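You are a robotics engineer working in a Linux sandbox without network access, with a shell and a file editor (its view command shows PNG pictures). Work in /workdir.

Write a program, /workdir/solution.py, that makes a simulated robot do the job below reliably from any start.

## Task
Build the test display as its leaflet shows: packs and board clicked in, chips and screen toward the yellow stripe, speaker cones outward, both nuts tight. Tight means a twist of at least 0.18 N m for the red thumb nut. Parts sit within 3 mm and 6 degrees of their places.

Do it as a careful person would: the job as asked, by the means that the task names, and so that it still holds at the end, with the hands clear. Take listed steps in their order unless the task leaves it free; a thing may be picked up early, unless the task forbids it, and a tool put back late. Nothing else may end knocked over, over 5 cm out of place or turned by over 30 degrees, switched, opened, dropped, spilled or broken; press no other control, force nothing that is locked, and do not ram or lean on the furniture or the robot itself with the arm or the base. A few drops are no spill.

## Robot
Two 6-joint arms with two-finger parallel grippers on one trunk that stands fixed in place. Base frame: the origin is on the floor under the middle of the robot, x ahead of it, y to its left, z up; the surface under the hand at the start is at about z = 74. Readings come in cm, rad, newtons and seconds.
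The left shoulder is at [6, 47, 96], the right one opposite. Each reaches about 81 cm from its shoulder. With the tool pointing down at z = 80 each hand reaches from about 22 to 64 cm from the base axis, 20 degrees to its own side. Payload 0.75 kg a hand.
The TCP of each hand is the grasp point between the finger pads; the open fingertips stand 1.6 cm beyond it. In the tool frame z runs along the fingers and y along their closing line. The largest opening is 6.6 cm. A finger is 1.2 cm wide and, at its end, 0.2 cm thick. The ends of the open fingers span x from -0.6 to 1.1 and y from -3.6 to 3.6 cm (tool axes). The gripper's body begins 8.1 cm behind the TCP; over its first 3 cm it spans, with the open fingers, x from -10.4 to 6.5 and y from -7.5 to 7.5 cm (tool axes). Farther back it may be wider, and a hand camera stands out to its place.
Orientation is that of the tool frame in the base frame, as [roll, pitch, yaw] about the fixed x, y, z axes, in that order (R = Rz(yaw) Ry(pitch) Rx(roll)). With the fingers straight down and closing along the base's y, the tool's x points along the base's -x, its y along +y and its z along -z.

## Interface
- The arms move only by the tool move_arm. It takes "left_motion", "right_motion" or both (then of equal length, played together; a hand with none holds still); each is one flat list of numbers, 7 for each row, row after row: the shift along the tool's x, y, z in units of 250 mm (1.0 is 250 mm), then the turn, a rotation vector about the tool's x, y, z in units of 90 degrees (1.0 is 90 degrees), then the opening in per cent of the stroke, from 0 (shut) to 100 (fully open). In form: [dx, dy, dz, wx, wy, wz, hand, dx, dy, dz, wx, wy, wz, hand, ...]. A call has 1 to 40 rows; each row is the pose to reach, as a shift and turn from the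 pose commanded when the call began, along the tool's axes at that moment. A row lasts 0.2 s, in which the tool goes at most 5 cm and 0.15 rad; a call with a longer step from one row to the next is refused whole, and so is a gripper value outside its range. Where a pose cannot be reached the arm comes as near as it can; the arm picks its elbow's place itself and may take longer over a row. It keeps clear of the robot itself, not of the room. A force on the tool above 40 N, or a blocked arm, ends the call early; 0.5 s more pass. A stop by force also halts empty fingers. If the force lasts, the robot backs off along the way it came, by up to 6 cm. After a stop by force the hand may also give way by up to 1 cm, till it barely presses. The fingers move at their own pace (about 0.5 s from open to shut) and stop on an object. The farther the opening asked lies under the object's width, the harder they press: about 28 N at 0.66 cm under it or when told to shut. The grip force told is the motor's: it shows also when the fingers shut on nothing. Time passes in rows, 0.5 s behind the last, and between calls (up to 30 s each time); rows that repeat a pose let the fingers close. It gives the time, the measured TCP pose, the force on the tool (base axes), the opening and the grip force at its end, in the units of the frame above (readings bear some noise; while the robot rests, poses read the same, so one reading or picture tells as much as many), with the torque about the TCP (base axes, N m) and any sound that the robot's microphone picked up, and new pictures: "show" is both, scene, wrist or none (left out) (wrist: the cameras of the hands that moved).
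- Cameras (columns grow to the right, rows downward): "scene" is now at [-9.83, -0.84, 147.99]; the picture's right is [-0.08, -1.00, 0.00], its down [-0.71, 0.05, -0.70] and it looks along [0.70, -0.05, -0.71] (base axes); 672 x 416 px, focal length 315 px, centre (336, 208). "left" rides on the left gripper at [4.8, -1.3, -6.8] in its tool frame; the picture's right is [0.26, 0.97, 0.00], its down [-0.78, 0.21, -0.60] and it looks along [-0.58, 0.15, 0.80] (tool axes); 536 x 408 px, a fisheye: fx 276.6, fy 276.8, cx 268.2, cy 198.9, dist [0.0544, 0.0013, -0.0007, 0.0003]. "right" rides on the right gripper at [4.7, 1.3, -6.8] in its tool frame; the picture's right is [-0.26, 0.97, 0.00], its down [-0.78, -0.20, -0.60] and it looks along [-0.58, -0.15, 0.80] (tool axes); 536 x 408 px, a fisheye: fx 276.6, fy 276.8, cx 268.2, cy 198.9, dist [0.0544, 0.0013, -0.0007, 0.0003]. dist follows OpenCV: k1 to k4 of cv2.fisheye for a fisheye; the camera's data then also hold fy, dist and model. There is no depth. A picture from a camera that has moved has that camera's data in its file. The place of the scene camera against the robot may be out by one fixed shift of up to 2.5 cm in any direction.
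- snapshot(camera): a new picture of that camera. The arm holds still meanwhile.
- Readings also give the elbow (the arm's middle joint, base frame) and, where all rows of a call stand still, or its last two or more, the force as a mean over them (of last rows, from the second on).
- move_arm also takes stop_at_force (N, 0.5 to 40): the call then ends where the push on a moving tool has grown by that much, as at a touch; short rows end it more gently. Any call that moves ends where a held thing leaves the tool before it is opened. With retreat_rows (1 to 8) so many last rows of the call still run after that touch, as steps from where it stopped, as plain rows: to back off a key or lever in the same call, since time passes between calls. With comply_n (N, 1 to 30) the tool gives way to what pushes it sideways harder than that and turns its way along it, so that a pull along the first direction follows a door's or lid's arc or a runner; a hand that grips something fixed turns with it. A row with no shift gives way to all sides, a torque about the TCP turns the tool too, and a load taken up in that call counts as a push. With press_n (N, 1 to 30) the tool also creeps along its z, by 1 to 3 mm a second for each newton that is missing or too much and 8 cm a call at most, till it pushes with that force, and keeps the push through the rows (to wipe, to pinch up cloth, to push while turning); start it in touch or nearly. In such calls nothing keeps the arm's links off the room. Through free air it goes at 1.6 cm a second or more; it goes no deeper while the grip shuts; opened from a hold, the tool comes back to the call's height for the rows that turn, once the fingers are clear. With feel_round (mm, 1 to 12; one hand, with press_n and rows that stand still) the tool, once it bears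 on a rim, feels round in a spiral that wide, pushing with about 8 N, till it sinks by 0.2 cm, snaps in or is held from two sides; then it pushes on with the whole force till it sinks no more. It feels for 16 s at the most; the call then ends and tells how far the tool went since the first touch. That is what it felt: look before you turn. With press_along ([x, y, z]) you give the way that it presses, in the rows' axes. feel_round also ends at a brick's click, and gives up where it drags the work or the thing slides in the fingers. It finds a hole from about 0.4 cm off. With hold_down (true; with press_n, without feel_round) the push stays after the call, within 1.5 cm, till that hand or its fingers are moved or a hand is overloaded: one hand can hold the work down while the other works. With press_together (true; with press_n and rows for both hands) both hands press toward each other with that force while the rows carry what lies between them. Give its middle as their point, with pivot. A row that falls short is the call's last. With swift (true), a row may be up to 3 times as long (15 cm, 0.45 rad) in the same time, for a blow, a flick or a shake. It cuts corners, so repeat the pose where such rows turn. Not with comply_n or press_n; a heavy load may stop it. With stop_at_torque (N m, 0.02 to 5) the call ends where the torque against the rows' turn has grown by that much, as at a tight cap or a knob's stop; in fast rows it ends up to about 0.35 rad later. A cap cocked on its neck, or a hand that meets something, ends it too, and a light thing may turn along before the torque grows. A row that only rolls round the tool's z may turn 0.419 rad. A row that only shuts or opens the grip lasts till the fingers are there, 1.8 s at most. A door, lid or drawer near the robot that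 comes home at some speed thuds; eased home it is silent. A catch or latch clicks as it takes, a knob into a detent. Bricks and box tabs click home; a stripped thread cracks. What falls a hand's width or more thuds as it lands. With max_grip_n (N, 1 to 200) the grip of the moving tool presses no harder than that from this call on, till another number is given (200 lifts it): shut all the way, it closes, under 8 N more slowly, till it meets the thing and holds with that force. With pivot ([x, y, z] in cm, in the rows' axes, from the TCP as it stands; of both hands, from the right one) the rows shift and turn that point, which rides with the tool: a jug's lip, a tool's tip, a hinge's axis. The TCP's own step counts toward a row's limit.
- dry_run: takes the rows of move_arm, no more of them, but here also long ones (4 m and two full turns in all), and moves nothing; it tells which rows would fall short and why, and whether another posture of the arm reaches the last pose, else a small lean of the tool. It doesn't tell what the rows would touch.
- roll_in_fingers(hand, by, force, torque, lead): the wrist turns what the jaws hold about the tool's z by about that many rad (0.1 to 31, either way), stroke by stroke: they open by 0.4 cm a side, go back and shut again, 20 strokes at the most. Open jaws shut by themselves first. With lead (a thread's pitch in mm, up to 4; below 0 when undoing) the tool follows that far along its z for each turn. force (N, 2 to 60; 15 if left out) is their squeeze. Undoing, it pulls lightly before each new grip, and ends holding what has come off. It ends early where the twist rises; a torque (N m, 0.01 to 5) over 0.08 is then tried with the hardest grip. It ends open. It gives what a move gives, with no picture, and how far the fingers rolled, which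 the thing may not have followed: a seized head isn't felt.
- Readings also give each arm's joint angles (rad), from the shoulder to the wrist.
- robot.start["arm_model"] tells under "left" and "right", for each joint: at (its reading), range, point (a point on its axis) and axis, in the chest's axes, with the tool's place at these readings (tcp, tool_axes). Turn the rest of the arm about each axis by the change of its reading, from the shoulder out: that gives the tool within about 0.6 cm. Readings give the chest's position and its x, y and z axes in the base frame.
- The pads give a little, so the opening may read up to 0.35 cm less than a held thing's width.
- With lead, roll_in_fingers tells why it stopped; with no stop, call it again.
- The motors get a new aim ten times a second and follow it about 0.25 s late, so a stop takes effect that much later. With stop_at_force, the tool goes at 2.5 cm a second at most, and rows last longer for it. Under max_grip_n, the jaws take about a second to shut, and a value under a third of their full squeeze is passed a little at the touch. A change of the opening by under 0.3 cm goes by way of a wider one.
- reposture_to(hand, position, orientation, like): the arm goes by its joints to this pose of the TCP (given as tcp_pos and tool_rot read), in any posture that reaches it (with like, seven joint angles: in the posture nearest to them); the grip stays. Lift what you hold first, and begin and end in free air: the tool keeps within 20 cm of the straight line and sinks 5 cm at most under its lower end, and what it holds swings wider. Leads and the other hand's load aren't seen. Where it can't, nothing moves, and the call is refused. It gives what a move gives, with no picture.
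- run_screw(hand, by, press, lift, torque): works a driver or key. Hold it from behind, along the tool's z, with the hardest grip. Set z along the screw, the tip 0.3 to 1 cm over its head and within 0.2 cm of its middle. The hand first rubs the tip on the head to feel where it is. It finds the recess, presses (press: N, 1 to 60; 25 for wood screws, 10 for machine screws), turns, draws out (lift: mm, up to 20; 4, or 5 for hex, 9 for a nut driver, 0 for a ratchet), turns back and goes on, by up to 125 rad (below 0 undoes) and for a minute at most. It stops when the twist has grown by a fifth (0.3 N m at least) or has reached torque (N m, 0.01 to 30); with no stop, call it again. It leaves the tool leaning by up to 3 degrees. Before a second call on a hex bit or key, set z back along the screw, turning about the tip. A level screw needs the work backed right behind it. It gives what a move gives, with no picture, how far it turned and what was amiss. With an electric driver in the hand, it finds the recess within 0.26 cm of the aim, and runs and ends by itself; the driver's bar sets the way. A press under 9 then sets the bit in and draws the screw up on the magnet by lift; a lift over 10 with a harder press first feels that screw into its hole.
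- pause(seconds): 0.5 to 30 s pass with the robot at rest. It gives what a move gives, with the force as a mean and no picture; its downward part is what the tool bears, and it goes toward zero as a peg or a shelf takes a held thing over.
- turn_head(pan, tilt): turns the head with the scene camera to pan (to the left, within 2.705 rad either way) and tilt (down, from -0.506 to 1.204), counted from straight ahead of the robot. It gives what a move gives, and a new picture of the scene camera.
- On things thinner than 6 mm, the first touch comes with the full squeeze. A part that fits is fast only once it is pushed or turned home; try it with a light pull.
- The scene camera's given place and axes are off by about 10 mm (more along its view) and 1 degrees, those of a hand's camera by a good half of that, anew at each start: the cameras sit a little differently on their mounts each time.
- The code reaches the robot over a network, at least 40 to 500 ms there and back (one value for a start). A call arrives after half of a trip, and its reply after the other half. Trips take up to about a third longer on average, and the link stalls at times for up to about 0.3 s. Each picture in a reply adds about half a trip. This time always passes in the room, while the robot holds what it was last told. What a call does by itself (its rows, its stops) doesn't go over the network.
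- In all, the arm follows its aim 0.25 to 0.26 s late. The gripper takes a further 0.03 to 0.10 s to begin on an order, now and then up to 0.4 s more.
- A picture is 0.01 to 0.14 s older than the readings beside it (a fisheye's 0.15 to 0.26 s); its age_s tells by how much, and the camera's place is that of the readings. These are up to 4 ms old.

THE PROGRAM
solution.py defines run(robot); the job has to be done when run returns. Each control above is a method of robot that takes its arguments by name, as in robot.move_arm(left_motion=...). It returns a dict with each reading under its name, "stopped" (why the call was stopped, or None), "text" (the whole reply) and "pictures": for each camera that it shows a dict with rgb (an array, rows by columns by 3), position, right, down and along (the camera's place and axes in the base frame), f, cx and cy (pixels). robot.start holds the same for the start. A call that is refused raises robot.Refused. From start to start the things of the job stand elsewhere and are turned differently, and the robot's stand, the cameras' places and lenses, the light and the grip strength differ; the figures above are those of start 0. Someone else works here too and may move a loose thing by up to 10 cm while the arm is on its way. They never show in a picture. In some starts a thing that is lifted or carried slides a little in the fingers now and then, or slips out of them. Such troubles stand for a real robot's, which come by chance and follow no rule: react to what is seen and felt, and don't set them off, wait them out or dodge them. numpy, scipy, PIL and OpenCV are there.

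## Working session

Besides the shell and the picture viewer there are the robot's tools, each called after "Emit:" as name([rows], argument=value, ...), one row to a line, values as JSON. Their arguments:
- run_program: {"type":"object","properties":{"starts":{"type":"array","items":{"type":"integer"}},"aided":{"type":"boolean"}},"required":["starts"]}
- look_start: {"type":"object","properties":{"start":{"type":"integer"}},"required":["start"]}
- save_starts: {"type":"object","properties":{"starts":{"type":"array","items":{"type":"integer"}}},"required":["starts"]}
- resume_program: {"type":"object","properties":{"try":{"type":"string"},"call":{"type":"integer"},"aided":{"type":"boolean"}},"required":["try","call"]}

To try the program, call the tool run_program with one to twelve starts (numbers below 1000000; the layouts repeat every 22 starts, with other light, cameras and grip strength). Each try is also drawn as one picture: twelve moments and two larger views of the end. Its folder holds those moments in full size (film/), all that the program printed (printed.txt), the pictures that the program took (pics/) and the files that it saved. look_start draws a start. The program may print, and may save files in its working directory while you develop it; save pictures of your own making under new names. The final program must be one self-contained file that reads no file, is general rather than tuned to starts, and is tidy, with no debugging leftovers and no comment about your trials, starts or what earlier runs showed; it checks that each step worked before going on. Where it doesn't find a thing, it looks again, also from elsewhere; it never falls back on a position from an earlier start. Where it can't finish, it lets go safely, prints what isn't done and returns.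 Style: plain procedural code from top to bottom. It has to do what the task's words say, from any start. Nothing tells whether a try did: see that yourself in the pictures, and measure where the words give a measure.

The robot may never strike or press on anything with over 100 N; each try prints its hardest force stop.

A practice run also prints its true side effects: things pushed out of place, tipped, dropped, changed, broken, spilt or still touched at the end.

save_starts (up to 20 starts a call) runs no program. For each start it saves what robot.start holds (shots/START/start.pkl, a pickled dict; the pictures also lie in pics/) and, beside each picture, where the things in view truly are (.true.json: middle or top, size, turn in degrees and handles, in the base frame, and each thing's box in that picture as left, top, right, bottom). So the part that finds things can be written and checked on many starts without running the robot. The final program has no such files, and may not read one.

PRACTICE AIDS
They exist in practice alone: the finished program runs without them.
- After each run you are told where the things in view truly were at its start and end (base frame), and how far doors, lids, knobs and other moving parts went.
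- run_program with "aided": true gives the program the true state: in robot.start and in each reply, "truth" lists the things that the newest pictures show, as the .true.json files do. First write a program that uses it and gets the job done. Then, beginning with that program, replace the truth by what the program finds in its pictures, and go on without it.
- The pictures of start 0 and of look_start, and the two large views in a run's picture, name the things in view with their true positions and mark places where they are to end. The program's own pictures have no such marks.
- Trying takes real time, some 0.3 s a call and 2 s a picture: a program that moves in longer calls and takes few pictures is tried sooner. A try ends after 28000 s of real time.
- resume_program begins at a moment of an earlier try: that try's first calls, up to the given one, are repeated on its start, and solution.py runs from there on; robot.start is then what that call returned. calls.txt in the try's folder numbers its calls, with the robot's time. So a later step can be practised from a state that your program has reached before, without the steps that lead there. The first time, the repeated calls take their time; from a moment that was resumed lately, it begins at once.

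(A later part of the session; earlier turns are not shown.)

```bash
cd /workdir && (python3 dev/t21.py 0 1 2 3 4 5 6 7 8 9 10 > v/t21a.txt 2>&1 & python3 dev/t21.py 11 12 13 14 15 16 17 18 19 20 21 > v/t21b.txt 2>&1; wait); cat v/t21a.txt v/t21b.txt
```

```text
0 pack L-21(1)|pack R0>L0(0)|boar L0(0)|post R0>L0(0)|post R28(3)|post R7>L0(0)|post R21(2)|spea L7(0)|spea L0(0)|wall L-14(2)|scre L0(0)|lid L-14(1)|nut L0(1)|nut R0>L0(2) 9s
1 pack R21(1)|pack R0(1)|boar L7(0)|post R0>L7(0)|post R7(0)|post R28(2)|post R0(0)|spea L35+0.6(8)|spea L0(0)|wall L-21(2)|scre L7(1)|lid R35(3)|nut R0>L0(2)|nut R0(0) 15s
2 pack R21(1)|pack R0(1)|boar L7(0)|post R0>L7(0)|post R7(0)|post R28(2)|post R14(0)|spea L35+0.6(8)|spea L0(0)|wall L-21(2)|scre L7(1)|lid L35+1.4(5)|nut R0>L0(2)|nut R0(1) 16s
3 pack R0(0)|pack [nut]R7>R-90w+1.4>R50w>R0(0)|boar L-28(4)|post R14(1)|post R0(0)|post R7(0)|post R0(0)|spea L21>R14(1)|spea L21(4)|wall L-42(6)|scre L28(5)|lid R-14(1)|nut R0(0)|nut R0(1) 19s
4 pack R7w>L0(0)|pack R14w>L14(1)|boar L7(0)|post R0>L7(0)|post R28(3)|post R14>L0(0)|post R21(1)|spea L28+0.6(5)|spea L0(0)|wall L-21(2)|scre L7(1)|lid L-42+4.2(9)|nut R7>L0(2)|nut R-14(34) 10s
5 pack R-14(1)|pack R0w>R0(1)|boar L7(0)|post R0>L7(0)|post R7(0)|post R28(2)|post R0(0)|spea L35+0.6(8)|spea L0(0)|wall L-21(2)|scre L7(1)|lid L35+1.4(5)|nut R0>L0(2)|nut R0(7) 20s
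6 pack R28(3)|pack R14w>L7(0)|boar L0(0)|post R7>L0(0)|post R21(1)|post R35(5)|post R14(1)|spea L14(2)|spea L0(0)|wall L-14(2)|scre L0(0)|lid L-21(2)|nut R0>L0(0)|nut R7(10) 9s
7 pack R0w>L0(0)|pack R-90w>R-58w>R0(1)|boar L7(0)|post R0>L7(0)|post R7(0)|post R28(2)|post R0(0)|spea L35+0.6(8)|spea L0(0)|wall L-21(2)|scre L7(1)|lid R21+1.6(4)|nut R7>L0(3)|nut R0(1) 48s
8 pack R-14(1)|pack R0w>R0(1)|boar L7(0)|post R0>L7(0)|post R7(0)|post R28(2)|post R7(0)|spea L35+0.6(8)|spea L0(0)|wall L-21(2)|scre L7(1)|lid L-21+2.2(9)|nut R21>L0(2)|nut R0(1) 16s
9 pack R0(0)|pack R21(7)|boar L7(1)|post R21(1)|post R0(0)|post R7(0)|post R0(0)|spea L0>R14(1)|spea L0(0)|wall L-21(3)|scre L14(2)|lid R21+0.6(2)|nut R0(1)|nut R0(1) 6s
10 pack R-14(1)|pack R0(1)|boar L21(3)|post R35(4)|post R14(1)|post R28(2)|post R7(0)|spea L14>R35+0.6(8)|spea L14(2)|wall L-42(6)|scre L28(4)|lid R-42+4.2(9)|nut R7>L0(4)|nut R0(0) 12s
11 pack R0(0)|pack R0(0)|boar L7(1)|post R21(1)|post R0(0)|post R14(0)|post R0(0)|spea L0>R14(1)|spea L0(0)|wall L-21(3)|scre L14(2)|lid R21+0.6(2)|nut R0(1)|nut R0(0) 6s
12 pack R7(0)|pack R-90w+1.0>R-58w>R0(0)|boar L0(0)|post R28(2)|post R0(0)|post R21(1)|post R0(0)|spea L21(5)|spea L0(0)|wall L-14(2)|scre L0(0)|lid L21(1)|nut R0>L0(5)|nut R-42>R0(0) 103s
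13 pack R0(0)|pack R-58w>R-7(0)|boar L7(1)|post R21(1)|post R0(0)|post R7(0)|post R0(0)|spea L0>R14(1)|spea L0(0)|wall L-21(3)|scre L14(1)|lid R21(1)|nut R0(1)|nut R0(0) 9s
14 pack R21(1)|pack R14w>L0(0)|boar L0(0)|post R0>L0(0)|post R14(0)|post R35(3)|post R14(1)|spea L14(1)|spea L0(0)|wall L-14(2)|scre L0(0)|lid L21(2)|nut R-7>L0(0)|nut R0(1) 24s
15 pack R-14(1)|pack [post]R0>R-42w+2.4>R0w>R0(1)|boar L7(0)|post L21(2)|post R7(0)|post R28(2)|post R0(0)|spea L35+0.6(8)|spea L0(0)|wall L-21(2)|scre L7(1)|lid R-35+1.4(5)|nut R0>L0(3)|nut R0(1) 63s
16 pack R7(0)|pack R0(6)|boar L-35(8)|post R28(2)|post R0(0)|post R14(1)|post R0(0)|spea L35+0.6>R14(2)|spea L-28+0.6g>R14(3)|wall L-42+1.3s0.6(10)|scre R28+1.3(5)|lid R-28(3)|nut R0(2)|nut R0(0) 6s
17 pack R21w>R0(0)|pack R58w>R0(0)|boar R28(4)|post R14(1)|post R0(0)|post R7(0)|post R14(1)|spea R-28+0.6(5)|spea L21(4)|wall L-42(6)|scre R21(2)|lid R-7(1)|nut R0(0)|nut R0(1) 9s
18 pack R0(0)|pack R58w+1.2>R-7(0)|boar R14(1)|post R0(0)|post R0(0)|post R0(0)|post R0(0)|spea R14(2)|spea R35s0.6(8)|wall L-42(6)|scre R7(1)|lid R0(0)|nut R0(1)|nut R0(1) 13s
19 pack R0w>L0(0)|pack R0(1)|boar L7(0)|post R35(4)|post R7(0)|post R28(2)|post R0(0)|spea L35+0.6(8)|spea L0(0)|wall L-21(2)|scre L7(1)|lid L-21+1.4(9)|nut R0>L0(2)|nut R0(1) 10s
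20 pack R7(0)|pack R0(0)|boar L14(2)|post R28(2)|post R0(0)|post R14(1)|post R0(0)|spea L14>R21(5)|spea L-7(1)|wall L-28(4)|scre L14(3)|lid R28(3)|nut R0(4)|nut R0(0) 6s
21 pack R0>L0(0)|pack R0w>L0(0)|boar L0(0)|post L-21(2)|post R28(3)|post R0>L0(0)|post R21(1)|spea L7(0)|spea L0(0)|wall L-14(2)|scre L0(0)|lid L7(1)|nut L0(2)|nut R0>L0(2) 7s
```

```bash
cd /workdir && cat src/k_skills.py
```

```text
# ----------------------------------------------------------------------------------------------
# Taking a part
# ----------------------------------------------------------------------------------------------
def doubt_grip(job, arm, slide, pivot):
    """The pads centre a part and square it; it may only have slid along them and turned between them."""
    attend(job, arm.held, freedom([slide, 0.015, slide], [0.35, pivot * (0.4 if arm.held.name == "nut" else 1), 0.25]), PAD)


def way_up(T):
    """The direction nearest to straight up in which a tool at T can leave a part between its fingers."""
    return unit(EZ - T[2, 1] * T[:3, 1])


def spot_part(job, arm, part):
    """Measures a part from the side before it is taken; tells whether it was seen."""
    if lean(part.T) > 12 * DEG:
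        ways = freedom(0.3, 5)
    else:
        ways = freedom([0.45, 0.45, 0.1], {"nut": [5, 5, 0.1], "pack": [0.7, 0.7, 5]}.get(part.name, [0.5, 2, 3]), part.T)
    for rank in range(2):
        if look_at(job, arm, part, middle(part), (45, 60), rank=rank):
            attend(job, part, ways, middle(part))
            if measure(job, take_view(job, arm), part, 0.38):
                return True
    return False


def take(job, move):
    arm, grip, part, kind = move.arm, move.grip, move.part, KINDS[move.part.name]

    def above(height):
        return pose(way_up(part.T @ grip.loose) * height) @ part.T @ grip.loose

    park(job, other_arm(job, arm))
    require(spot_part(job, arm, part), f"the {part.name} is not where it was")
    reach = apply(part.T, part.shape.outline)[:, 2].max() - apply(above(0), PAD)[2] + 1.5
    travel(job, arm, above(reach + 1.8), 100)
    loosen(job, PART, freedom([0.06, 0.06, 0.03], 0.3))
    require(measure(job, take_view(job, arm), part, 0.3), f"the {part.name} is not where it was")
    room = room_for(job, hand_thing(arm, above(0), grip.width + 0.7), [part, part.home], 1.0)
    arm.opening = (grip.width + np.clip(0.5 + room, 0.7, 1.3)) / 0.066
    glide(job, arm, above(reach), step=0.6, hold=1)
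    require(settle(job, arm, above(reach), tolerance=0.15, height=0.4), f"the hand does not get over the {part.name}")
    glide(job, arm, above(0), step=0.6)
    require(settle(job, arm, above(0), tolerance=0.12, height=0.15), f"the hand does not get round the {part.name}")
    set_fingers(job, arm, 0, 4)
    if part.name == "board" and arm.width > grip.width + 0.04:  # the fingertip is on the chip
        set_fingers(job, arm, 1.0)
        glide(job, arm, shift(z=0.25) @ tool_of(arm), step=0.1, hold=1)
        set_fingers(job, arm, 0, 4)
    slip = gap(inv(grip.loose), inv(tool_of(arm)) @ part.T)
    trace("gripped", arm.width, slip * [10, 10, 10, 57, 57, 57])
    require(abs(arm.width - grip.width + 0.08) < 0.35, f"the grip on the {part.name} is amiss")
    arm.held, arm.grip, move.home, part.home = part, nudge(inv(grip.T), slip * [1, 0, 1, 0, 1, 0]), part.home, None
    glide(job, arm, shift(z=move.start.rise + 0.3) @ tool_of(arm), step=0.6)
    trace("lifted", arm.width)
    require(abs(arm.width - grip.width + 0.08) < 0.3, f"the {part.name} slipped out")


def bring(job, arm, place, rank=0):
    """Carries the part to a place on the base, and sets the other hand's camera to watch it there."""
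    T = job.base.T @ place
    if not rank:
        travel(job, arm, shift(z=1.6) @ T @ inv(arm.grip))
    lower = [hand_thing(arm, shift(z=z) @ T @ inv(arm.grip), 6.6) for z in (4, 0, -4, -KINDS[arm.held.name].drop)]
    require(look_at(job, other_arm(job, arm), arm.held, T[:3, 3], (25, 40), lower, rank), "no place to watch from")


def check_held(job, arm, slide, pivot, over_base):
    """Measures the base and the held part with both hands' cameras; tells whether the part was seen."""
    doubt_grip(job, arm, slide, pivot)
    watched, own = take_view(job, other_arm(job, arm)), take_view(job, arm)
    based = measure(job, watched, job.base)
    place_view(job, own)
    if not (measure(job, own, job.base) | based) and over_base:
        jostle_base(job, 0.6, 3.0)
        place_view(job, watched)
        require(measure(job, watched, job.base), "the base is not where it was")
    place_view(job, watched)
    seen = measure(job, watched, arm.held, 0.38)
    place_view(job, own)
    return (arm.held.name in ("nut", "lid") and measure(job, own, arm.held, 0.38)) or seen


def let_go(job, arm, width):
    part = arm.held
    set_fingers(job, arm, min(width + 0.7, 6.6))
    arm.held = job.part = None
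    rise = apply(part.T, part.shape.outline)[:, 2].max() - apply(tool_of(arm), PAD)[2] + 4.0
    glide(job, arm, pose(way_up(tool_of(arm)) * rise) @ tool_of(arm), step=0.7)


# ----------------------------------------------------------------------------------------------
# Putting a part in
# ----------------------------------------------------------------------------------------------
def bear(job, arm, point, steps):
    """Leads the held part through steps of (pose, force at a point of it, small slide), a row for each."""
    joints, loads = [], []
    for T, force, slide in steps:
        q, at = joints_for(arm, T @ inv(arm.grip)), apply(T, point)
        joints.append(q + fine_step(arm, q, at, slide + np.zeros(3)))
        loads.append(load_for(arm, q, at, force + np.zeros(3)))
    return follow(job, arm, joints, loads, hold=1)


def shares(count):
    return np.linspace(0, 1, count + 1)[1:]


def off_seat(part, goal, point=(0, 0, 0)):
    """How far a point of the part is from its seat, in the seat's axes."""
    return apply(inv(goal) @ part.T, point) - point


def hover(job, arm, place, point, tolerance=0.08):
    """Holds the part at a place on the base, measuring until it is known to be there."""
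    def goal():
        return job.base.T @ place @ inv(arm.grip)

    slide, pivot, misses = 0.25, 3.0, 0
    glide(job, arm, goal(), step=0.5, hold=1)
    for attempt in range(5):
        settle(job, arm, goal(), apply(arm.grip, point), 0.3, 0.4)
        before = arm.grip
        if not check_held(job, arm, slide, pivot, np.all(np.abs(place[:2, 3]) < (5, 9))):
            slide, pivot, misses = 0.7, 9.0, misses + 1
            require(misses < 3, f"the {arm.held.name} is not seen in the hand")
            if misses == 2:
                bring(job, arm, place, 1)
            continue
        trace("hover", attempt, off_seat(arm.held, job.base.T @ place, point) * 10, "grip", gap(before, arm.grip) * [10, 10, 10, 57, 57, 57])
        slide, pivot = 0.1, 1.0
        if norm(off_seat(arm.held, job.base.T @ place, point)) < 0.7 and norm(gap(before, arm.grip)[3:]) < 3 * DEG:
            break
    return settle(job, arm, goal(), apply(arm.grip, point), tolerance, 0.3)


def enter_by_corner(job, arm, seat, corner):
    """Dips the low corner of the leaning part in, draws it into the seat's corner and stands the part up there."""
    part, kind = arm.held, KINDS[arm.held.name]
    foot, inset = np.r_[kind.foot * corner, 0], np.r_[kind.inset * corner, 0]

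    def at(depth, inward, leaning, twist=0.0):
        return job.base.T @ seat @ corner_pose(kind, corner, depth, inward, leaning, twist)

    if not hover(job, arm, seat @ hover_pose(kind, corner), foot):
        return False
    trace("hovering", Corner(job, arm, seat, foot, corner))
    axes = (job.base.T @ seat)[:3, :3]
    pull, slide = axes @ np.r_[kind.pull * corner, 0], axes @ inset
    bear(job, arm, foot, [(at(-0.5 + 0.75 * s, 1, 1), 0, 0) for s in shares(5)])
    trace("touched", Corner(job, arm, seat, foot, corner))
    bear(job, arm, foot, [(at(0.25 + 0.25 * s, 1, 1), pull * s, slide * min(2 * s, 1)) for s in shares(10)])
    trace("drawn", Corner(job, arm, seat, foot, corner))
    more = axes @ np.r_[kind.pull * corner * (off_seat(part, job.base.T @ seat, foot)[:2] * corner < -0.13), 0]
    if more.any():
        bear(job, arm, foot, [(at(0.5 - 0.2 * np.sin(np.pi * s), 1, 1), pull + more * np.sin(2.4 * s), slide) for s in shares(10)])
        trace("redrawn", Corner(job, arm, seat, foot, corner))
    bear(job, arm, foot, [(at(0.5, 1 - s, 1 - s), pull * (1 - 0.3 * s) + more * 0.6 * (1 - s) - EZ * s, slide * (1 - s)) for s in shares(10)])
    trace("upright", Corner(job, arm, seat, foot, corner))
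    deep = min(kind.drop, 1.2)
    bear(job, arm, foot, [(at(0.5 + (deep - 0.5) * s, 0, 0, kind.wiggle * np.sin(4 * np.pi * s)),
                           pull * 0.7 * (1 - s) - EZ * (1 + 2 * s * (deep == kind.drop)), 0) for s in shares(12)])
    trace("sunk", Corner(job, arm, seat, foot, corner))
    return off_seat(part, job.base.T @ seat)[2] < kind.drop - deep + 0.28


def enter_on_rods(job, arm, seat):
    """Lowers the part over the rods' pointed ends, trying again where it lands beside them."""
    part, kind = arm.held, KINDS[arm.held.name]
    seat = seat @ shift(z=(PLAIN_ROD_TOP - ROD_TOP) * (seat[0, 3] * seat[1, 3] > 1))

    def move_to(height, count):
        off = gap(part.T, job.base.T @ seat @ shift(z=kind.drop + height))
        step, early = (fine_step(arm, arm.q, part.T[:3, 3], off[:3] * [k, k, 1 - k], off[5] * k) for k in (0, 1))
        follow(job, arm, [arm.aim + step * s + early * min(3 * s, 1) for s in shares(count)], hold=1)

    if not hover(job, arm, seat @ hover_pose(kind, None), np.zeros(3)):
        return False
    for peck in range(3):
        trace("hovering", off_seat(part, job.base.T @ seat) * 10 - [0, 0, kind.drop * 10], gap(job.base.T @ seat, part.T)[3:] / DEG)
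        move_to(-0.8, 7)
        trace("sunk", off_seat(part, job.base.T @ seat) * 10 - [0, 0, kind.drop * 10], gap(job.base.T @ seat, part.T)[3:] / DEG)
        if off_seat(part, job.base.T @ seat)[2] < kind.drop - 0.45:
            return True
        move_to(0.6, 3)
    return False


def slide_home(job, arm, seat):
    """Lowers the part along its guides, stage by stage; tells whether it got to the bottom."""
    part, goal, stuck = arm.held, job.base.T @ seat, 0
    while stuck < 3:
        height = off_seat(part, goal)[2]
        low = max(height - 2.8, 0)
        wiggle = KINDS[part.name].wiggle * stuck
        bear(job, arm, np.zeros(3), [(goal @ pose((0, 0, height + (low - height) * s), rot(EZ * wiggle * DEG * np.sin(4 * np.pi * s))),
                                      -EZ * 2.5 * s * (low == 0), 0) for s in shares(12 if stuck else 7)])
        trace("slid", off_seat(part, goal) * 10, gap(goal, part.T)[3:] / DEG, arm.width)
        if low == 0 and off_seat(part, goal)[2] < 0.27:
            return True
        stuck += off_seat(part, goal)[2] > low + (0.8 if low else 0)
    return off_seat(part, goal)[2] < 0.6


def has_clicked(job):
    return job.heard.count("snap") > job.heard.count("pop")


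def click_home(job, arm, seat):
    """Presses ever harder till the part is heard to snap in."""
    goal, last = job.base.T @ seat, 3.0
    for force in (8.0, 13.0, 18.0, 24.0):
        bear(job, arm, np.zeros(3), [(goal, -EZ * (last + (force - last) * s), 0) for s in shares(3)])
        trace("pressed", force, off_seat(arm.held, goal) * 10, gap(goal, arm.held.T)[3:] / DEG, arm.width)
        last = force
        if has_clicked(job):
            break
    bear(job, arm, np.zeros(3), [(goal, -EZ * last * (1 - s), 0) for s in shares(3)])
    return has_clicked(job)


def put_in(job, move):
    """Seats the held part, trying again from above where it does not go in."""
    arm, kind, seat = move.arm, KINDS[move.part.name], move.goal.place
    corner = corner_for(job, arm, move.goal)
    bring(job, arm, seat @ hover_pose(kind, corner))
    for dither in (0, 0, 0.12, -0.24, 0.36, -0.48, 0.24):
        job.heard, arm.grip = "", shift(y=dither) @ arm.grip
        done = enter_on_rods(job, arm, seat) if kind.foot is None else enter_by_corner(job, arm, seat, corner)
        if done or has_clicked(job):
            done = click_home(job, arm, seat) if move.part.name in CLICKING else slide_home(job, arm, seat @ shift(z=move.goal.short))
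        jostle_base(job, 0.08, 0.5)
        trace("ATTEMPT", move.part.name, dither, done)
        if done:
            return
        glide(job, arm, shift(z=kind.drop + 1.2 - off_seat(move.part, job.base.T @ seat)[2]) @ tool_of(arm), step=0.5)
    raise RuntimeError(f"the {move.part.name} does not go in")


def set_down(job, arm, place):
    """Lowers the held part till it bears lightly on what is under it; tells whether that is at the place."""
    bring(job, arm, shift(z=1.5) @ place)
    hover(job, arm, shift(z=1.5) @ place, np.zeros(3), 0.4)
    T = job.base.T @ place
    glide(job, arm, shift(z=0.6) @ T @ inv(arm.grip), step=0.5)
    bear(job, arm, np.zeros(3), [(shift(z=0.6 - 0.6 * s) @ T, -EZ * 1.5 * s, 0) for s in shares(6)])
    trace("set down", off_seat(arm.held, T) * 10, gap(T, arm.held.T)[3:] / DEG)
    return norm(off_seat(arm.held, T)) < 0.6


def sits_right(job, arm, part, place, watched=True):
    """Checks that the part that was let go is in its place, from other viewpoints too if it does not seem so."""
    jostle_base(job, 0.08, 0.4)
    for rank in range(3):
        part.T, seen = job.base.T @ place, False
        attend(job, part, freedom([0.15, 0.15, 0.3], 1.5), middle(part))
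        if rank:
            look_at(job, arm, part, middle(part), (30, 50), rank=rank - 1)
        for camera in [other_arm(job, arm)] * (watched and not rank) + [arm]:
            view = take_view(job, camera)
            measure(job, view, job.base)
            seen |= measure(job, view, part, 0.35)
        off = gap(job.base.T @ place @ pose(part.shape.middle), part.T @ pose(part.shape.middle))
        trace("RELEASED", seen, off * [10, 10, 10, 57, 57, 57], "base", job.base.T[:2, 3], heading(job.base.T) / DEG)
        job.part = None
        park(job, other_arm(job, arm))
        if seen and norm(off[:3]) < 0.29 and norm(off[3:]) < 5 * DEG:
            part.T = job.base.T @ place
            return True
    return False
```

```bash
cd /workdir && cat dev/exp5.py && cat build.py && (timeout 500 python3 dev/fake.py 2 > v/fa.txt 2>&1 & timeout 500 python3 dev/fake.py 21 > v/fb.txt 2>&1; wait); tail -15 v/fa.txt v/fb.txt
```

```text
RESUME=None; UNTIL=14; _run=run
def run(robot):
    robot=_wrap(robot); del SEATS[UNTIL:]
    try:
        if RESUME:
            job=restore(RESUME,robot); job.__dict__.setdefault('done',list(job.seated)); build(job); wind_up(job)
        else: _run(robot)
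    except Exception:
        import traceback; trace(traceback.format_exc()); print(traceback.format_exc()[-600:])
    print(DEV.calls, round(DEV.clock))
#!/usr/bin/env python3
"""build.py final | build.py dev/expN.py"""
import sys,glob,re
src=''.join(open(f).read() for f in sorted(glob.glob('/workdir/src/[a-z]_*.py')))
if sys.argv[1]=='final':
    src=''.join(l for l in src.splitlines(True) if not re.match(r'\s*(trace|show|checkpoint)\(',l))
else:
    src+=open('/workdir/dev/shim.py').read()+'\n'+open(sys.argv[1]).read()
    if len(sys.argv)>2: src+='\n'+'\n'.join(sys.argv[2:])+'\n'
compile(src,'solution.py','exec'); open('/workdir/solution.py','w').write(src); print(len(src.splitlines()),'lines')tail: option used in invalid context -- 1
```

```bash
cd /workdir && tail -n 12 v/fa.txt; tail -n 12 v/fb.txt; python3 build.py dev/exp5.py
```

```text
2 12 calls 234 pics 78 sim 682 cpu 11 {'hand': (0.72, 'pack', ['travel', 'bring', 'put_in'], ((np.float64(0.72), 'base'), 'right', array([40.95,  2.82, 83.43]), (18, 20))), 'part': (1.8, 'pack', ['travel', 'bring', 'put_in'], None)} []
21 12 calls 265 pics 90 sim 784 cpu 12 {'hand': (1.27, 'pack', ['travel', 'bring', 'put_in'], ((np.float64(1.27), 'base'), 'left', array([40.96, 13.  , 83.41]), (16, 18))), 'part': (1.77, 'post', ['travel', 'bring', 'put_in'], None)} []
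2145 lines
```

Emit:
run_program(starts=[24,41,43,44,45,47,48,49,57,58,60])

```text
start 24: the program ran to its end; ended at 1658 s after 639 calls; force stops 0; side effects: none; picture: runs/018_start24/film.png
truly, at the start (base frame, cm): screen panel middle [30.6, 19.4, 78.6], turned -92.0 degrees; back wall middle [51.6, 18.8, 78.6], turned -92.0 degrees; display lid middle [56.5, 0.5, 76.7], turned -78.0 degrees; slotted post middle [53.1, -15.2, 78.8], turned -85.0 degrees; slotted post middle [53.8, -22.1, 78.8], turned -85.0 degrees; slotted post middle [58.6, -14.7, 78.8], turned -85.0 degrees; slotted post middle [59.3, -21.6, 78.8], turned -85.0 degrees; speaker plate middle [45.1, 23.1, 78.6], turned -92.0 degrees; speaker plate middle [44.9, 14.9, 78.6], turned -92.0 degrees; driver board middle [37.4, 19.2, 77.9], turned -92.0 degrees; battery pack middle [45.6, -15.8, 77.9], turned -85.0 degrees; red thumb nut middle [39.0, -15.3, 75.3], turned 102.0 degrees; battery pack middle [46.3, -23.0, 77.9], turned -85.0 degrees; red thumb nut middle [39.3, -23.5, 75.3], turned 95.0 degrees; display base middle [40.5, 0.5, 79.8], turned -90.0 degrees; panel rack middle [41.1, 19.1, 74.8], turned -92.0 degrees
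truly, at the end (base frame, cm): screen panel middle [37.6, 0.4, 79.8], turned -90.0 degrees; display lid middle [40.6, 0.5, 85.0], turned -90.0 degrees; slotted post middle [43.6, 7.3, 79.5], turned -90.0 degrees; slotted post middle [37.6, 7.2, 79.5], turned 1.0 degrees; slotted post middle [37.6, -6.4, 79.5], turned 0.0 degrees; red thumb nut middle [37.5, 7.3, 84.9], turned -30.0 degrees; red thumb nut middle [43.5, -6.3, 84.9], turned -32.0 degrees; clean filter middle [36.0, 39.7, 77.1], turned 90.0 degrees; filter hood middle [43.5, 54.2, 84.0], turned 90.0 degrees; clogged filter middle [43.5, 54.2, 82.9], turned 90.0 degrees; panel rack middle [41.0, 19.2, 74.8], turned -92.0 degrees; fume extractor middle [43.5, 54.2, 81.8], turned -90.0 degrees; red scrap tray middle [50.5, 39.2, 75.8], turned -90.0 degrees; post board middle [48.2, -19.3, 75.2], turned -84.0 degrees
front left nut: the nut is not where it was
The display is built.
639 1658

start 41: the program ran to its end; ended at 1575 s after 634 calls; force stops 0; side effects: none; picture: runs/018_start41/film.png
truly, at the start (base frame, cm): screen panel middle [31.4, 19.1, 78.6], turned -91.0 degrees; back wall middle [52.4, 18.8, 78.6], turned -91.0 degrees; display lid middle [52.8, 0.2, 76.7], turned -80.0 degrees; slotted post middle [52.3, -15.9, 78.8], turned -97.0 degrees; slotted post middle [51.4, -22.8, 78.8], turned -97.0 degrees; slotted post middle [57.8, -16.6, 78.8], turned -97.0 degrees; slotted post middle [56.9, -23.5, 78.8], turned -97.0 degrees; speaker plate middle [45.8, 23.0, 78.6], turned -91.0 degrees; speaker plate middle [45.7, 14.8, 78.6], turned -91.0 degrees; driver board middle [38.1, 19.0, 77.9], turned -91.0 degrees; battery pack middle [44.9, -14.9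, 77.9], turned -97.0 degrees; red thumb nut middle [41.0, -15.0, 75.3], turned 178.0 degrees; battery pack middle [48.5, -13.4, 77.9], turned 83.0 degrees; red thumb nut middle [38.9, -19.8, 75.3], turned 56.0 degrees; display base middle [40.5, 0.5, 79.8], turned -90.0 degrees; panel rack middle [41.9, 18.9, 74.8], turned -91.0 degrees
truly, at the end (base frame, cm): screen panel middle [37.4, 0.6, 79.8], turned -91.0 degrees; display lid middle [40.4, 0.4, 85.0], turned -91.0 degrees; slotted post middle [37.5, 7.4, 79.5], turned -1.0 degrees; slotted post middle [37.3, -6.3, 79.5], turned 0.0 degrees; slotted post middle [43.5, 7.3, 79.5], turned -1.0 degrees; speaker plate middle [40.6, 6.9, 79.8], turned 179.0 degrees; red thumb nut middle [43.4, -6.3, 84.9], turned 119.0 degrees; red thumb nut middle [37.5, 7.3, 84.9], turned 44.0 degrees; clean filter middle [36.0, 39.7, 77.1], turned 90.0 degrees; filter hood middle [43.5, 54.2, 84.0], turned 90.0 degrees; clogged filter middle [43.5, 54.2, 82.9], turned 90.0 degrees; fume extractor middle [43.5, 54.2, 81.8], turned -90.0 degrees; panel rack middle [41.7, 19.1, 74.8], turned -91.0 degrees; red scrap tray middle [50.5, 39.2, 75.8], turned -90.0 degrees; post board middle [46.6, -18.9, 75.2], turned -97.0 degrees
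The display is built.
634 1575

start 43: the program ran to its end; ended at 1667 s after 635 calls; force stops 0; side effects: none; picture: runs/018_start43/film.png
truly, at the start (base frame, cm): screen panel middle [34.7, 33.4, 78.6], turned -99.0 degrees; back wall middle [55.4, 30.0, 78.6], turned -99.0 degrees; display lid middle [52.9, 11.9, 76.7], turned -91.0 degrees; slotted post middle [44.7, -4.2, 78.8], turned -85.0 degrees; slotted post middle [45.3, -11.2, 78.8], turned -85.0 degrees; slotted post middle [50.1, -3.8, 78.8], turned -85.0 degrees; slotted post middle [50.7, -10.7, 78.8], turned -85.0 degrees; speaker plate middle [49.5, 35.1, 78.6], turned -99.0 degrees; speaker plate middle [48.2, 27.0, 78.6], turned -99.0 degrees; driver board middle [41.3, 32.3, 77.9], turned -99.0 degrees; battery pack middle [39.8, -4.3, 77.9], turned -87.0 degrees; red thumb nut middle [31.2, -5.8, 75.3], turned -75.0 degrees; battery pack middle [37.8, -12.0, 77.9], turned -85.0 degrees; red thumb nut middle [30.8, -12.5, 75.3], turned 95.0 degrees; post board middle [40.0, -8.2, 75.2], turned -85.0 degrees; display base middle [40.5, 10.5, 79.8], turned -90.0 degrees
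truly, at the end (base frame, cm): screen panel middle [37.4, 10.4, 79.8], turned -90.0 degrees; display lid middle [40.5, 10.4, 85.0], turned -90.0 degrees; slotted post middle [37.5, 17.2, 79.5], turned 0.0 degrees; slotted post middle [43.4, 3.6, 79.5], turned -1.0 degrees; slotted post middle [37.4, 3.6, 79.5], turned 0.0 degrees; speaker plate middle [40.4, 3.9, 79.8], turned 0.0 degrees; red thumb nut middle [37.5, 17.3, 84.9], turned -89.0 degrees; red thumb nut middle [43.4, 3.6, 84.9], turned 54.0 degrees; clean filter middle [36.0, 49.7, 77.1], turned 90.0 degrees; panel rack middle [45.0, 31.7, 74.8], turned -99.0 degrees; filter hood middle [43.5, 64.2, 84.0], turned 90.0 degrees; clogged filter middle [43.5, 64.2, 82.9], turned 90.0 degrees; display base middle [40.5, 10.4, 79.8], turned -90.0 degrees; red scrap tray middle [50.5, 49.2, 75.8], turned -90.0 degrees; post board middle [40.0, -8.1, 75.2], turned -85.0 degrees; fume extractor middle [43.5, 64.2, 81.8], turned -90.0 degrees
The display is built.
635 1667

start 44: the program ran to its end; ended at 1563 s after 688 calls; force stops 0; side effects: none; picture: runs/018_start44/film.png
truly, at the start (base frame, cm): screen panel middle [29.2, 28.7, 78.6], turned -90.0 degrees; back wall middle [50.2, 28.7, 78.6], turned -90.0 degrees; display lid middle [53.4, 9.6, 76.7], turned -94.0 degrees; slotted post middle [47.4, -6.1, 78.8], turned -96.0 degrees; slotted post middle [46.6, -13.1, 78.8], turned -96.0 degrees; slotted post middle [52.8, -6.7, 78.8], turned -96.0 degrees; slotted post middle [52.0, -13.7, 78.8], turned -96.0 degrees; speaker plate middle [43.5, 32.8, 78.6], turned -90.0 degrees; speaker plate middle [43.5, 24.6, 78.6], turned -90.0 degrees; driver board middle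 [35.9, 28.7, 77.9], turned -90.0 degrees; battery pack middle [39.9, -5.2, 77.9], turned -96.0 degrees; red thumb nut middle [30.6, -6.0, 75.3], turned -165.0 degrees; battery pack middle [39.1, -12.3, 77.9], turned -96.0 degrees; red thumb nut middle [32.1, -13.7, 75.3], turned -157.0 degrees; panel rack middle [39.7, 28.7, 74.8], turned -90.0 degrees; display base middle [40.5, 10.5, 79.8], turned -90.0 degrees
truly, at the end (base frame, cm): screen panel middle [37.4, 10.4, 79.8], turned -91.0 degrees; display lid middle [40.4, 10.4, 85.0], turned -91.0 degrees; slotted post middle [37.2, 3.6, 79.5], turned -91.0 degrees; slotted post middle [43.2, 3.5, 79.5], turned -91.0 degrees; slotted post middle [37.5, 17.2, 79.5], turned -1.0 degrees; speaker plate middle [40.2, 4.0, 79.8], turned -1.0 degrees; red thumb nut middle [37.5, 17.2, 84.9], turned -136.0 degrees; red thumb nut middle [43.1, 3.5, 84.9], turned -111.0 degrees; clean filter middle [36.0, 49.7, 77.1], turned 90.0 degrees; panel rack middle [39.6, 28.7, 74.8], turned -90.0 degrees; filter hood middle [43.5, 64.2, 84.0], turned 90.0 degrees; clogged filter middle [43.5, 64.2, 82.9], turned 90.0 degrees; red scrap tray middle [50.5, 49.2, 75.8], turned -90.0 degrees; display base middle [40.3, 10.4, 79.8], turned -91.0 degrees; post board middle [41.9, -9.2, 75.2], turned -97.0 degrees; fume extractor middle [43.5, 64.2, 81.8], turned -90.0 degrees
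back right nut: the nut is not where it was
The display is built.
688 1562

start 45: the program ran to its end; ended at 1470 s after 598 calls; force stops 0; side effects: none; picture: runs/018_start45/film.png
truly, at the start (base frame, cm): screen panel middle [31.6, 23.0, 78.6], turned -93.0 degrees; back wall middle [52.6, 21.8, 78.6], turned -93.0 degrees; display lid middle [56.3, -1.8, 76.7], turned -113.0 degrees; slotted post middle [51.9, -16.8, 78.8], turned -88.0 degrees; slotted post middle [52.2, -23.8, 78.8], turned -88.0 degrees; slotted post middle [57.4, -16.6, 78.8], turned -88.0 degrees; slotted post middle [57.7, -23.6, 78.8], turned -88.0 degrees; speaker plate middle [46.1, 26.2, 78.6], turned -93.0 degrees; speaker plate middle [45.7, 18.1, 78.6], turned -93.0 degrees; driver board middle [38.3, 22.6, 77.9], turned -93.0 degrees; battery pack middle [44.4, -16.9, 77.9], turned -88.0 degrees; red thumb nut middle [38.3, -19.3, 75.3], turned -13.0 degrees; battery pack middle [44.7, -24.1, 77.9], turned -88.0 degrees; red thumb nut middle [39.2, -26.3, 75.3], turned -139.0 degrees; post board middle [47.1, -20.4, 75.2], turned -88.0 degrees; panel rack middle [42.1, 22.4, 74.8], turned -93.0 degrees
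truly, at the end (base frame, cm): screen panel middle [37.5, 0.4, 79.8], turned -91.0 degrees; display lid middle [40.5, 0.4, 85.0], turned -90.0 degrees; slotted post middle [37.4, -6.3, 79.5], turned -1.0 degrees; slotted post middle [43.5, 7.2, 79.5], turned -91.0 degrees; slotted post middle [37.5, 7.3, 79.5], turned -91.0 degrees; speaker plate middle [40.5, 7.0, 79.8], turned 179.0 degrees; red thumb nut middle [37.5, 7.3, 84.9], turned 149.0 degrees; red thumb nut middle [43.4, -6.4, 84.9], turned -110.0 degrees; clean filter middle [36.0, 39.7, 77.1], turned 90.0 degrees; filter hood middle [43.5, 54.2, 84.0], turned 90.0 degrees; clogged filter middle [43.5, 54.2, 82.9], turned 90.0 degrees; panel rack middle [42.0, 22.4, 74.8], turned -93.0 degrees; fume extractor middle [43.5, 54.2, 81.8], turned -90.0 degrees; red scrap tray middle [50.5, 39.2, 75.8], turned -90.0 degrees; post board middle [46.8, -20.6, 75.2], turned -88.0 degrees
The display is built.
598 1470

start 47: the program ran to its end; ended at 1630 s after 729 calls; force stops 0; side effects: none; picture: runs/018_start47/film.png
truly, at the start (base frame, cm): screen panel middle [34.9, 13.1, 78.6], turned -89.0 degrees; back wall middle [55.9, 13.4, 78.6], turned -89.0 degrees; display lid middle [53.0, -9.6, 76.7], turned -96.0 degrees; slotted post middle [50.6, -25.7, 78.8], turned -89.0 degrees; slotted post middle [50.8, -32.7, 78.8], turned -89.0 degrees; slotted post middle [56.1, -25.6, 78.8], turned -89.0 degrees; slotted post middle [56.3, -32.6, 78.8], turned -89.0 degrees; speaker plate middle [49.2, 17.4, 78.6], turned -89.0 degrees; speaker plate middle [49.3, 9.2, 78.6], turned -89.0 degrees; driver board middle [41.6, 13.2, 77.9], turned -89.0 degrees; battery pack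 middle [36.5, -22.7, 75.6], turned 96.0 degrees; red thumb nut middle [36.1, -26.1, 75.3], turned 91.0 degrees; battery pack middle [43.3, -33.0, 77.9], turned -89.0 degrees; red thumb nut middle [36.3, -33.1, 75.3], turned 91.0 degrees; post board middle [45.7, -29.3, 75.2], turned -89.0 degrees; display base middle [40.5, -9.5, 79.8], turned -90.0 degrees
truly, at the end (base frame, cm): screen panel middle [37.5, -9.6, 79.8], turned -91.0 degrees; display lid middle [40.5, -9.5, 85.0], turned -91.0 degrees; slotted post middle [37.4, -16.3, 79.5], turned -1.0 degrees; slotted post middle [37.5, -2.7, 79.5], turned -1.0 degrees; slotted post middle [43.5, -2.8, 79.5], turned -1.0 degrees; slotted post middle [43.4, -16.4, 79.5], turned 0.0 degrees; speaker plate middle [40.5, -3.1, 79.8], turned 180.0 degrees; speaker plate middle [40.4, -16.0, 79.8], turned -1.0 degrees; red thumb nut middle [37.5, -2.7, 84.9], turned 138.0 degrees; red thumb nut middle [43.4, -16.4, 84.9], turned 122.0 degrees; hood nut middle [43.5, 44.2, 88.9], turned -90.0 degrees; filter hood middle [43.5, 44.2, 84.0], turned 90.0 degrees; clean filter middle [36.0, 29.7, 77.1], turned 90.0 degrees; clogged filter middle [43.5, 44.2, 82.9], turned 90.0 degrees; fume extractor middle [43.5, 44.2, 81.8], turned -90.0 degrees; post board middle [45.5, -29.4, 75.2], turned -89.0 degrees
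right pack: the right arm was stopped: stopped in row 7 (right hand): the held thing left the tool; the commanded pose is now the measured one
The display is built.
729 1630

start 48: the program ran to its end; ended at 1580 s after 756 calls; force stops 0; side effects: none; picture: runs/018_start48/film.png
truly, at the start (base frame, cm): screen panel middle [39.5, 24.8, 78.6], turned -82.0 degrees; back wall middle [60.3, 27.7, 78.6], turned -82.0 degrees; display lid middle [59.9, 6.0, 76.7], turned -93.0 degrees; slotted post middle [50.6, -9.4, 78.8], turned -83.0 degrees; slotted post middle [51.5, -16.4, 78.8], turned -83.0 degrees; slotted post middle [56.0, -8.7, 78.8], turned -83.0 degrees; slotted post middle [57.0, -15.7, 78.8], turned -83.0 degrees; speaker plate middle [53.2, 30.9, 78.6], turned -82.0 degrees; speaker plate middle [54.3, 22.8, 78.6], turned -82.0 degrees; driver board middle [46.2, 25.8, 77.9], turned -82.0 degrees; battery pack middle [43.1, -10.3, 77.9], turned -83.0 degrees; red thumb nut middle [36.2, -11.3, 75.3], turned 97.0 degrees; battery pack middle [47.3, -12.2, 77.9], turned 107.0 degrees; red thumb nut middle [35.3, -16.9, 75.3], turned -124.0 degrees; post board middle [46.1, -13.6, 75.2], turned -83.0 degrees; display base middle [45.5, 5.5, 79.8], turned -90.0 degrees
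truly, at the end (base frame, cm): screen panel middle [42.5, 5.6, 79.8], turned -90.0 degrees; back wall middle [48.5, 5.5, 79.8], turned -90.0 degrees; display lid middle [59.4, 9.4, 76.7], turned -69.0 degrees; slotted post middle [42.5, 12.3, 79.5], turned 0.0 degrees; slotted post middle [48.5, 12.3, 79.5], turned -89.0 degrees; slotted post middle [48.5, -1.3, 79.5], turned -2.0 degrees; slotted post middle [42.5, -1.3, 79.5], turned 0.0 degrees; speaker plate middle [45.6, 12.0, 79.8], turned 180.0 degrees; speaker plate middle [45.4, -1.0, 79.8], turned 0.0 degrees; driver board middle [44.0, 5.5, 79.1], turned -90.0 degrees; battery pack middle [46.6, 8.1, 78.6], turned -90.0 degrees; red thumb nut middle [36.0, -11.5, 75.3], turned 97.0 degrees; battery pack middle [46.6, 2.9, 78.6], turned 90.0 degrees; red thumb nut middle [35.1, -17.0, 75.3], turned -124.0 degrees; clean filter middle [41.0, 44.7, 77.1], turned 90.0 degrees; filter hood middle [48.5, 59.2, 84.0], turned 90.0 degrees
lid: the left arm was stopped: stopped in row 9 (left hand): the held thing left the tool; the commanded pose is now the measured one
lid: the lid is not where it was
lid: the lid is not where it was
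lid: the lid is not where it was
lid: the lid is not where it was
lid: the lid is not where it was
lid: the lid is not where it was
lid: the lid is not where it was
lid: the lid is not where it was
Not done: lid, front left nut, back right nut
756 1580

start 49: the program ran to its end; ended at 1578 s after 654 calls; force stops 0; side effects: none; picture: runs/018_start49/film.png
truly, at the start (base frame, cm): screen panel middle [33.3, 22.6, 78.6], turned -93.0 degrees; back wall middle [54.3, 21.6, 78.6], turned -93.0 degrees; display lid middle [56.1, 1.2, 76.7], turned -82.0 degrees; slotted post middle [48.3, -14.7, 78.8], turned -83.0 degrees; slotted post middle [49.2, -21.7, 78.8], turned -83.0 degrees; slotted post middle [53.8, -14.0, 78.8], turned -83.0 degrees; slotted post middle [54.7, -21.0, 78.8], turned -83.0 degrees; speaker plate middle [47.8, 26.0, 78.6], turned -93.0 degrees; speaker plate middle [47.4, 17.8, 78.6], turned -93.0 degrees; driver board middle [40.0, 22.3, 77.9], turned -93.0 degrees; battery pack middle [40.9, -15.6, 77.9], turned -83.0 degrees; red thumb nut middle [34.0, -16.5, 75.3], turned 97.0 degrees; battery pack middle [45.8, -22.7, 77.9], turned 104.0 degrees; red thumb nut middle [41.8, -23.8, 75.7], turned -152.0 degrees; display base middle [40.5, 0.5, 79.8], turned -90.0 degrees; panel rack middle [43.8, 22.1, 74.8], turned -93.0 degrees
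truly, at the end (base frame, cm): screen panel middle [37.5, 0.5, 79.8], turned -91.0 degrees; display lid middle [40.6, 0.5, 85.0], turned -90.0 degrees; slotted post middle [37.4, -6.3, 79.5], turned 0.0 degrees; slotted post middle [37.6, 7.3, 79.5], turned -90.0 degrees; slotted post middle [43.5, 7.3, 79.5], turned -90.0 degrees; red thumb nut middle [43.5, -6.3, 84.9], turned -78.0 degrees; red thumb nut middle [37.5, 7.3, 84.9], turned 131.0 degrees; clean filter middle [36.0, 39.7, 77.1], turned 90.0 degrees; filter hood middle [43.5, 54.2, 84.0], turned 90.0 degrees; clogged filter middle [43.5, 54.2, 82.9], turned 90.0 degrees; panel rack middle [43.7, 22.1, 74.8], turned -93.0 degrees; fume extractor middle [43.5, 54.2, 81.8], turned -90.0 degrees; red scrap tray middle [50.5, 39.2, 75.8], turned -90.0 degrees; post board middle [43.6, -18.9, 75.2], turned -83.0 degrees
right pack: the left arm was stopped: stopped in row 1 (right hand): the held thing left the tool; the commanded pose is now the measured one
front left nut: the nut is not where it was
The display is built.
654 1578

start 57: the program ran to its end; ended at 1548 s after 635 calls; force stops 0; side effects: none; picture: runs/018_start57/film.png
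truly, at the start (base frame, cm): screen panel middle [30.6, 13.8, 78.6], turned -90.0 degrees; back wall middle [51.6, 13.7, 78.6], turned -90.0 degrees; display lid middle [49.3, -4.0, 76.7], turned -87.0 degrees; slotted post middle [44.0, -20.0, 78.8], turned -94.0 degrees; slotted post middle [43.5, -27.0, 78.8], turned -94.0 degrees; slotted post middle [49.4, -20.4, 78.8], turned -94.0 degrees; slotted post middle [48.9, -27.4, 78.8], turned -94.0 degrees; speaker plate middle [45.0, 17.8, 78.6], turned -90.0 degrees; speaker plate middle [45.0, 9.6, 78.6], turned -90.0 degrees; driver board middle [37.3, 13.8, 77.9], turned -90.0 degrees; battery pack middle [36.5, -19.4, 77.9], turned -94.0 degrees; red thumb nut middle [29.5, -19.0, 75.3], turned 86.0 degrees; battery pack middle [30.2, -23.8, 75.6], turned -123.0 degrees; red thumb nut middle [39.0, -28.3, 75.3], turned -55.0 degrees; post board middle [38.7, -23.1, 75.2], turned -94.0 degrees; display base middle [35.5, -4.5, 79.8], turned -90.0 degrees
truly, at the end (base frame, cm): screen panel middle [32.4, -4.6, 79.8], turned -91.0 degrees; display lid middle [35.5, -4.5, 85.0], turned -91.0 degrees; slotted post middle [32.5, 2.3, 79.5], turned -1.0 degrees; slotted post middle [32.3, -11.3, 79.5], turned -1.0 degrees; speaker plate middle [35.4, -11.0, 79.8], turned -1.0 degrees; red thumb nut middle [38.4, -11.4, 84.9], turned -62.0 degrees; red thumb nut middle [32.5, 2.3, 84.9], turned 1.0 degrees; hood nut middle [38.5, 49.2, 88.9], turned -90.0 degrees; filter hood middle [38.5, 49.2, 84.0], turned 90.0 degrees; clean filter middle [31.0, 34.7, 77.1], turned 90.0 degrees; clogged filter middle [38.5, 49.2, 82.9], turned 90.0 degrees; fume extractor middle [38.5, 49.2, 81.8], turned -90.0 degrees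; post board middle [38.6, -23.2, 75.2], turned -94.0 degrees; red scrap tray middle [45.5, 34.2, 75.8], turned -90.0 degrees; panel rack middle [41.0, 13.8, 74.8], turned -90.0 degrees; display base middle [35.4, -4.6, 79.8], turned -91.0 degrees
The display is built.
635 1548

start 58: the program ran to its end; ended at 1550 s after 656 calls; force stops 0; side effects: none; picture: runs/018_start58/film.png
truly, at the start (base frame, cm): screen panel middle [31.3, 25.5, 78.6], turned -93.0 degrees; back wall middle [52.3, 24.4, 78.6], turned -93.0 degrees; display lid middle [50.9, 3.4, 76.7], turned -95.0 degrees; slotted post middle [47.6, -11.9, 78.8], turned -92.0 degrees; slotted post middle [47.7, -19.0, 78.9], turned -94.0 degrees; slotted post middle [53.1, -12.1, 78.8], turned -92.0 degrees; slotted post middle [52.9, -19.1, 78.8], turned -92.0 degrees; speaker plate middle [45.8, 28.8, 78.6], turned -93.0 degrees; speaker plate middle [45.4, 20.6, 78.6], turned -93.0 degrees; driver board middle [38.0, 25.1, 77.9], turned -93.0 degrees; battery pack middle [40.2, -11.6, 77.9], turned -92.0 degrees; red thumb nut middle [32.6, -13.5, 75.3], turned 103.0 degrees; battery pack middle [43.8, -17.9, 77.7], turned 79.0 degrees; red thumb nut middle [32.9, -18.4, 75.3], turned 88.0 degrees; display base middle [35.5, 5.5, 79.8], turned -90.0 degrees; post board middle [42.5, -15.2, 75.2], turned -92.0 degrees
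truly, at the end (base frame, cm): screen panel middle [32.4, 5.4, 79.8], turned -91.0 degrees; display lid middle [35.4, 5.4, 85.0], turned -91.0 degrees; slotted post middle [32.5, 12.3, 79.5], turned -91.0 degrees; slotted post middle [32.3, -1.3, 79.5], turned -1.0 degrees; red thumb nut middle [38.3, -1.4, 84.9], turned 55.0 degrees; red thumb nut middle [32.5, 12.3, 84.9], turned -7.0 degrees; clean filter middle [31.0, 44.7, 77.1], turned 90.0 degrees; hood nut middle [38.5, 59.2, 88.9], turned -90.0 degrees; filter hood middle [38.5, 59.2, 84.0], turned 90.0 degrees; clogged filter middle [38.5, 59.2, 82.9], turned 90.0 degrees; panel rack middle [41.7, 24.9, 74.8], turned -93.0 degrees; red scrap tray middle [45.5, 44.2, 75.8], turned -90.0 degrees; fume extractor middle [38.5, 59.2, 81.8], turned -90.0 degrees; post board middle [42.2, -15.5, 75.2], turned -92.0 degrees; display base middle [35.4, 5.4, 79.8], turned -91.0 degrees
front left nut: the nut is not where it was
The display is built.
656 1550

start 60: the program ran to its end; ended at 1695 s after 697 calls; force stops 0; side effects: none; picture: runs/018_start60/film.png
truly, at the start (base frame, cm): screen panel middle [38.5, 11.1, 78.6], turned -86.0 degrees; back wall middle [59.4, 12.6, 78.6], turned -86.0 degrees; display lid middle [59.1, -9.3, 76.7], turned -105.0 degrees; slotted post middle [49.9, -26.6, 78.8], turned -94.0 degrees; slotted post middle [49.4, -33.6, 78.8], turned -94.0 degrees; slotted post middle [55.4, -27.0, 78.8], turned -94.0 degrees; slotted post middle [54.9, -33.9, 78.8], turned -94.0 degrees; speaker plate middle [52.5, 16.2, 78.6], turned -86.0 degrees; speaker plate middle [53.1, 8.0, 78.6], turned -86.0 degrees; driver board middle [45.2, 11.6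, 77.9], turned -86.0 degrees; battery pack middle [41.4, -27.1, 78.5], turned 146.0 degrees; red thumb nut middle [35.9, -27.2, 75.3], turned -159.0 degrees; battery pack middle [44.7, -32.9, 77.9], turned 85.0 degrees; red thumb nut middle [39.3, -33.0, 75.3], turned -138.0 degrees; panel rack middle [48.9, 11.9, 74.8], turned -86.0 degrees; post board middle [44.7, -29.8, 75.2], turned -94.0 degrees
truly, at the end (base frame, cm): screen panel middle [42.3, -9.5, 79.8], turned -90.0 degrees; display lid middle [45.2, -9.6, 85.0], turned -91.0 degrees; slotted post middle [42.4, -2.7, 79.5], turned 0.0 degrees; slotted post middle [42.2, -16.3, 79.5], turned -92.0 degrees; slotted post middle [48.3, -2.7, 79.5], turned -91.0 degrees; slotted post middle [48.2, -16.4, 79.5], turned 1.0 degrees; speaker plate middle [45.3, -3.0, 79.8], turned 179.0 degrees; speaker plate middle [45.2, -16.0, 79.8], turned 0.0 degrees; red thumb nut middle [42.4, -2.7, 84.9], turned 94.0 degrees; red thumb nut middle [48.2, -16.4, 84.9], turned -86.0 degrees; hood nut middle [48.5, 44.2, 88.9], turned -90.0 degrees; filter hood middle [48.5, 44.2, 84.0], turned 90.0 degrees; clean filter middle [41.0, 29.7, 77.1], turned 90.0 degrees; clogged filter middle [48.5, 44.2, 82.9], turned 90.0 degrees; post board middle [44.2, -29.9, 75.2], turned -94.0 degrees; fume extractor middle [48.5, 44.2, 81.8], turned -90.0 degrees
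The display is built.
697 1695
```

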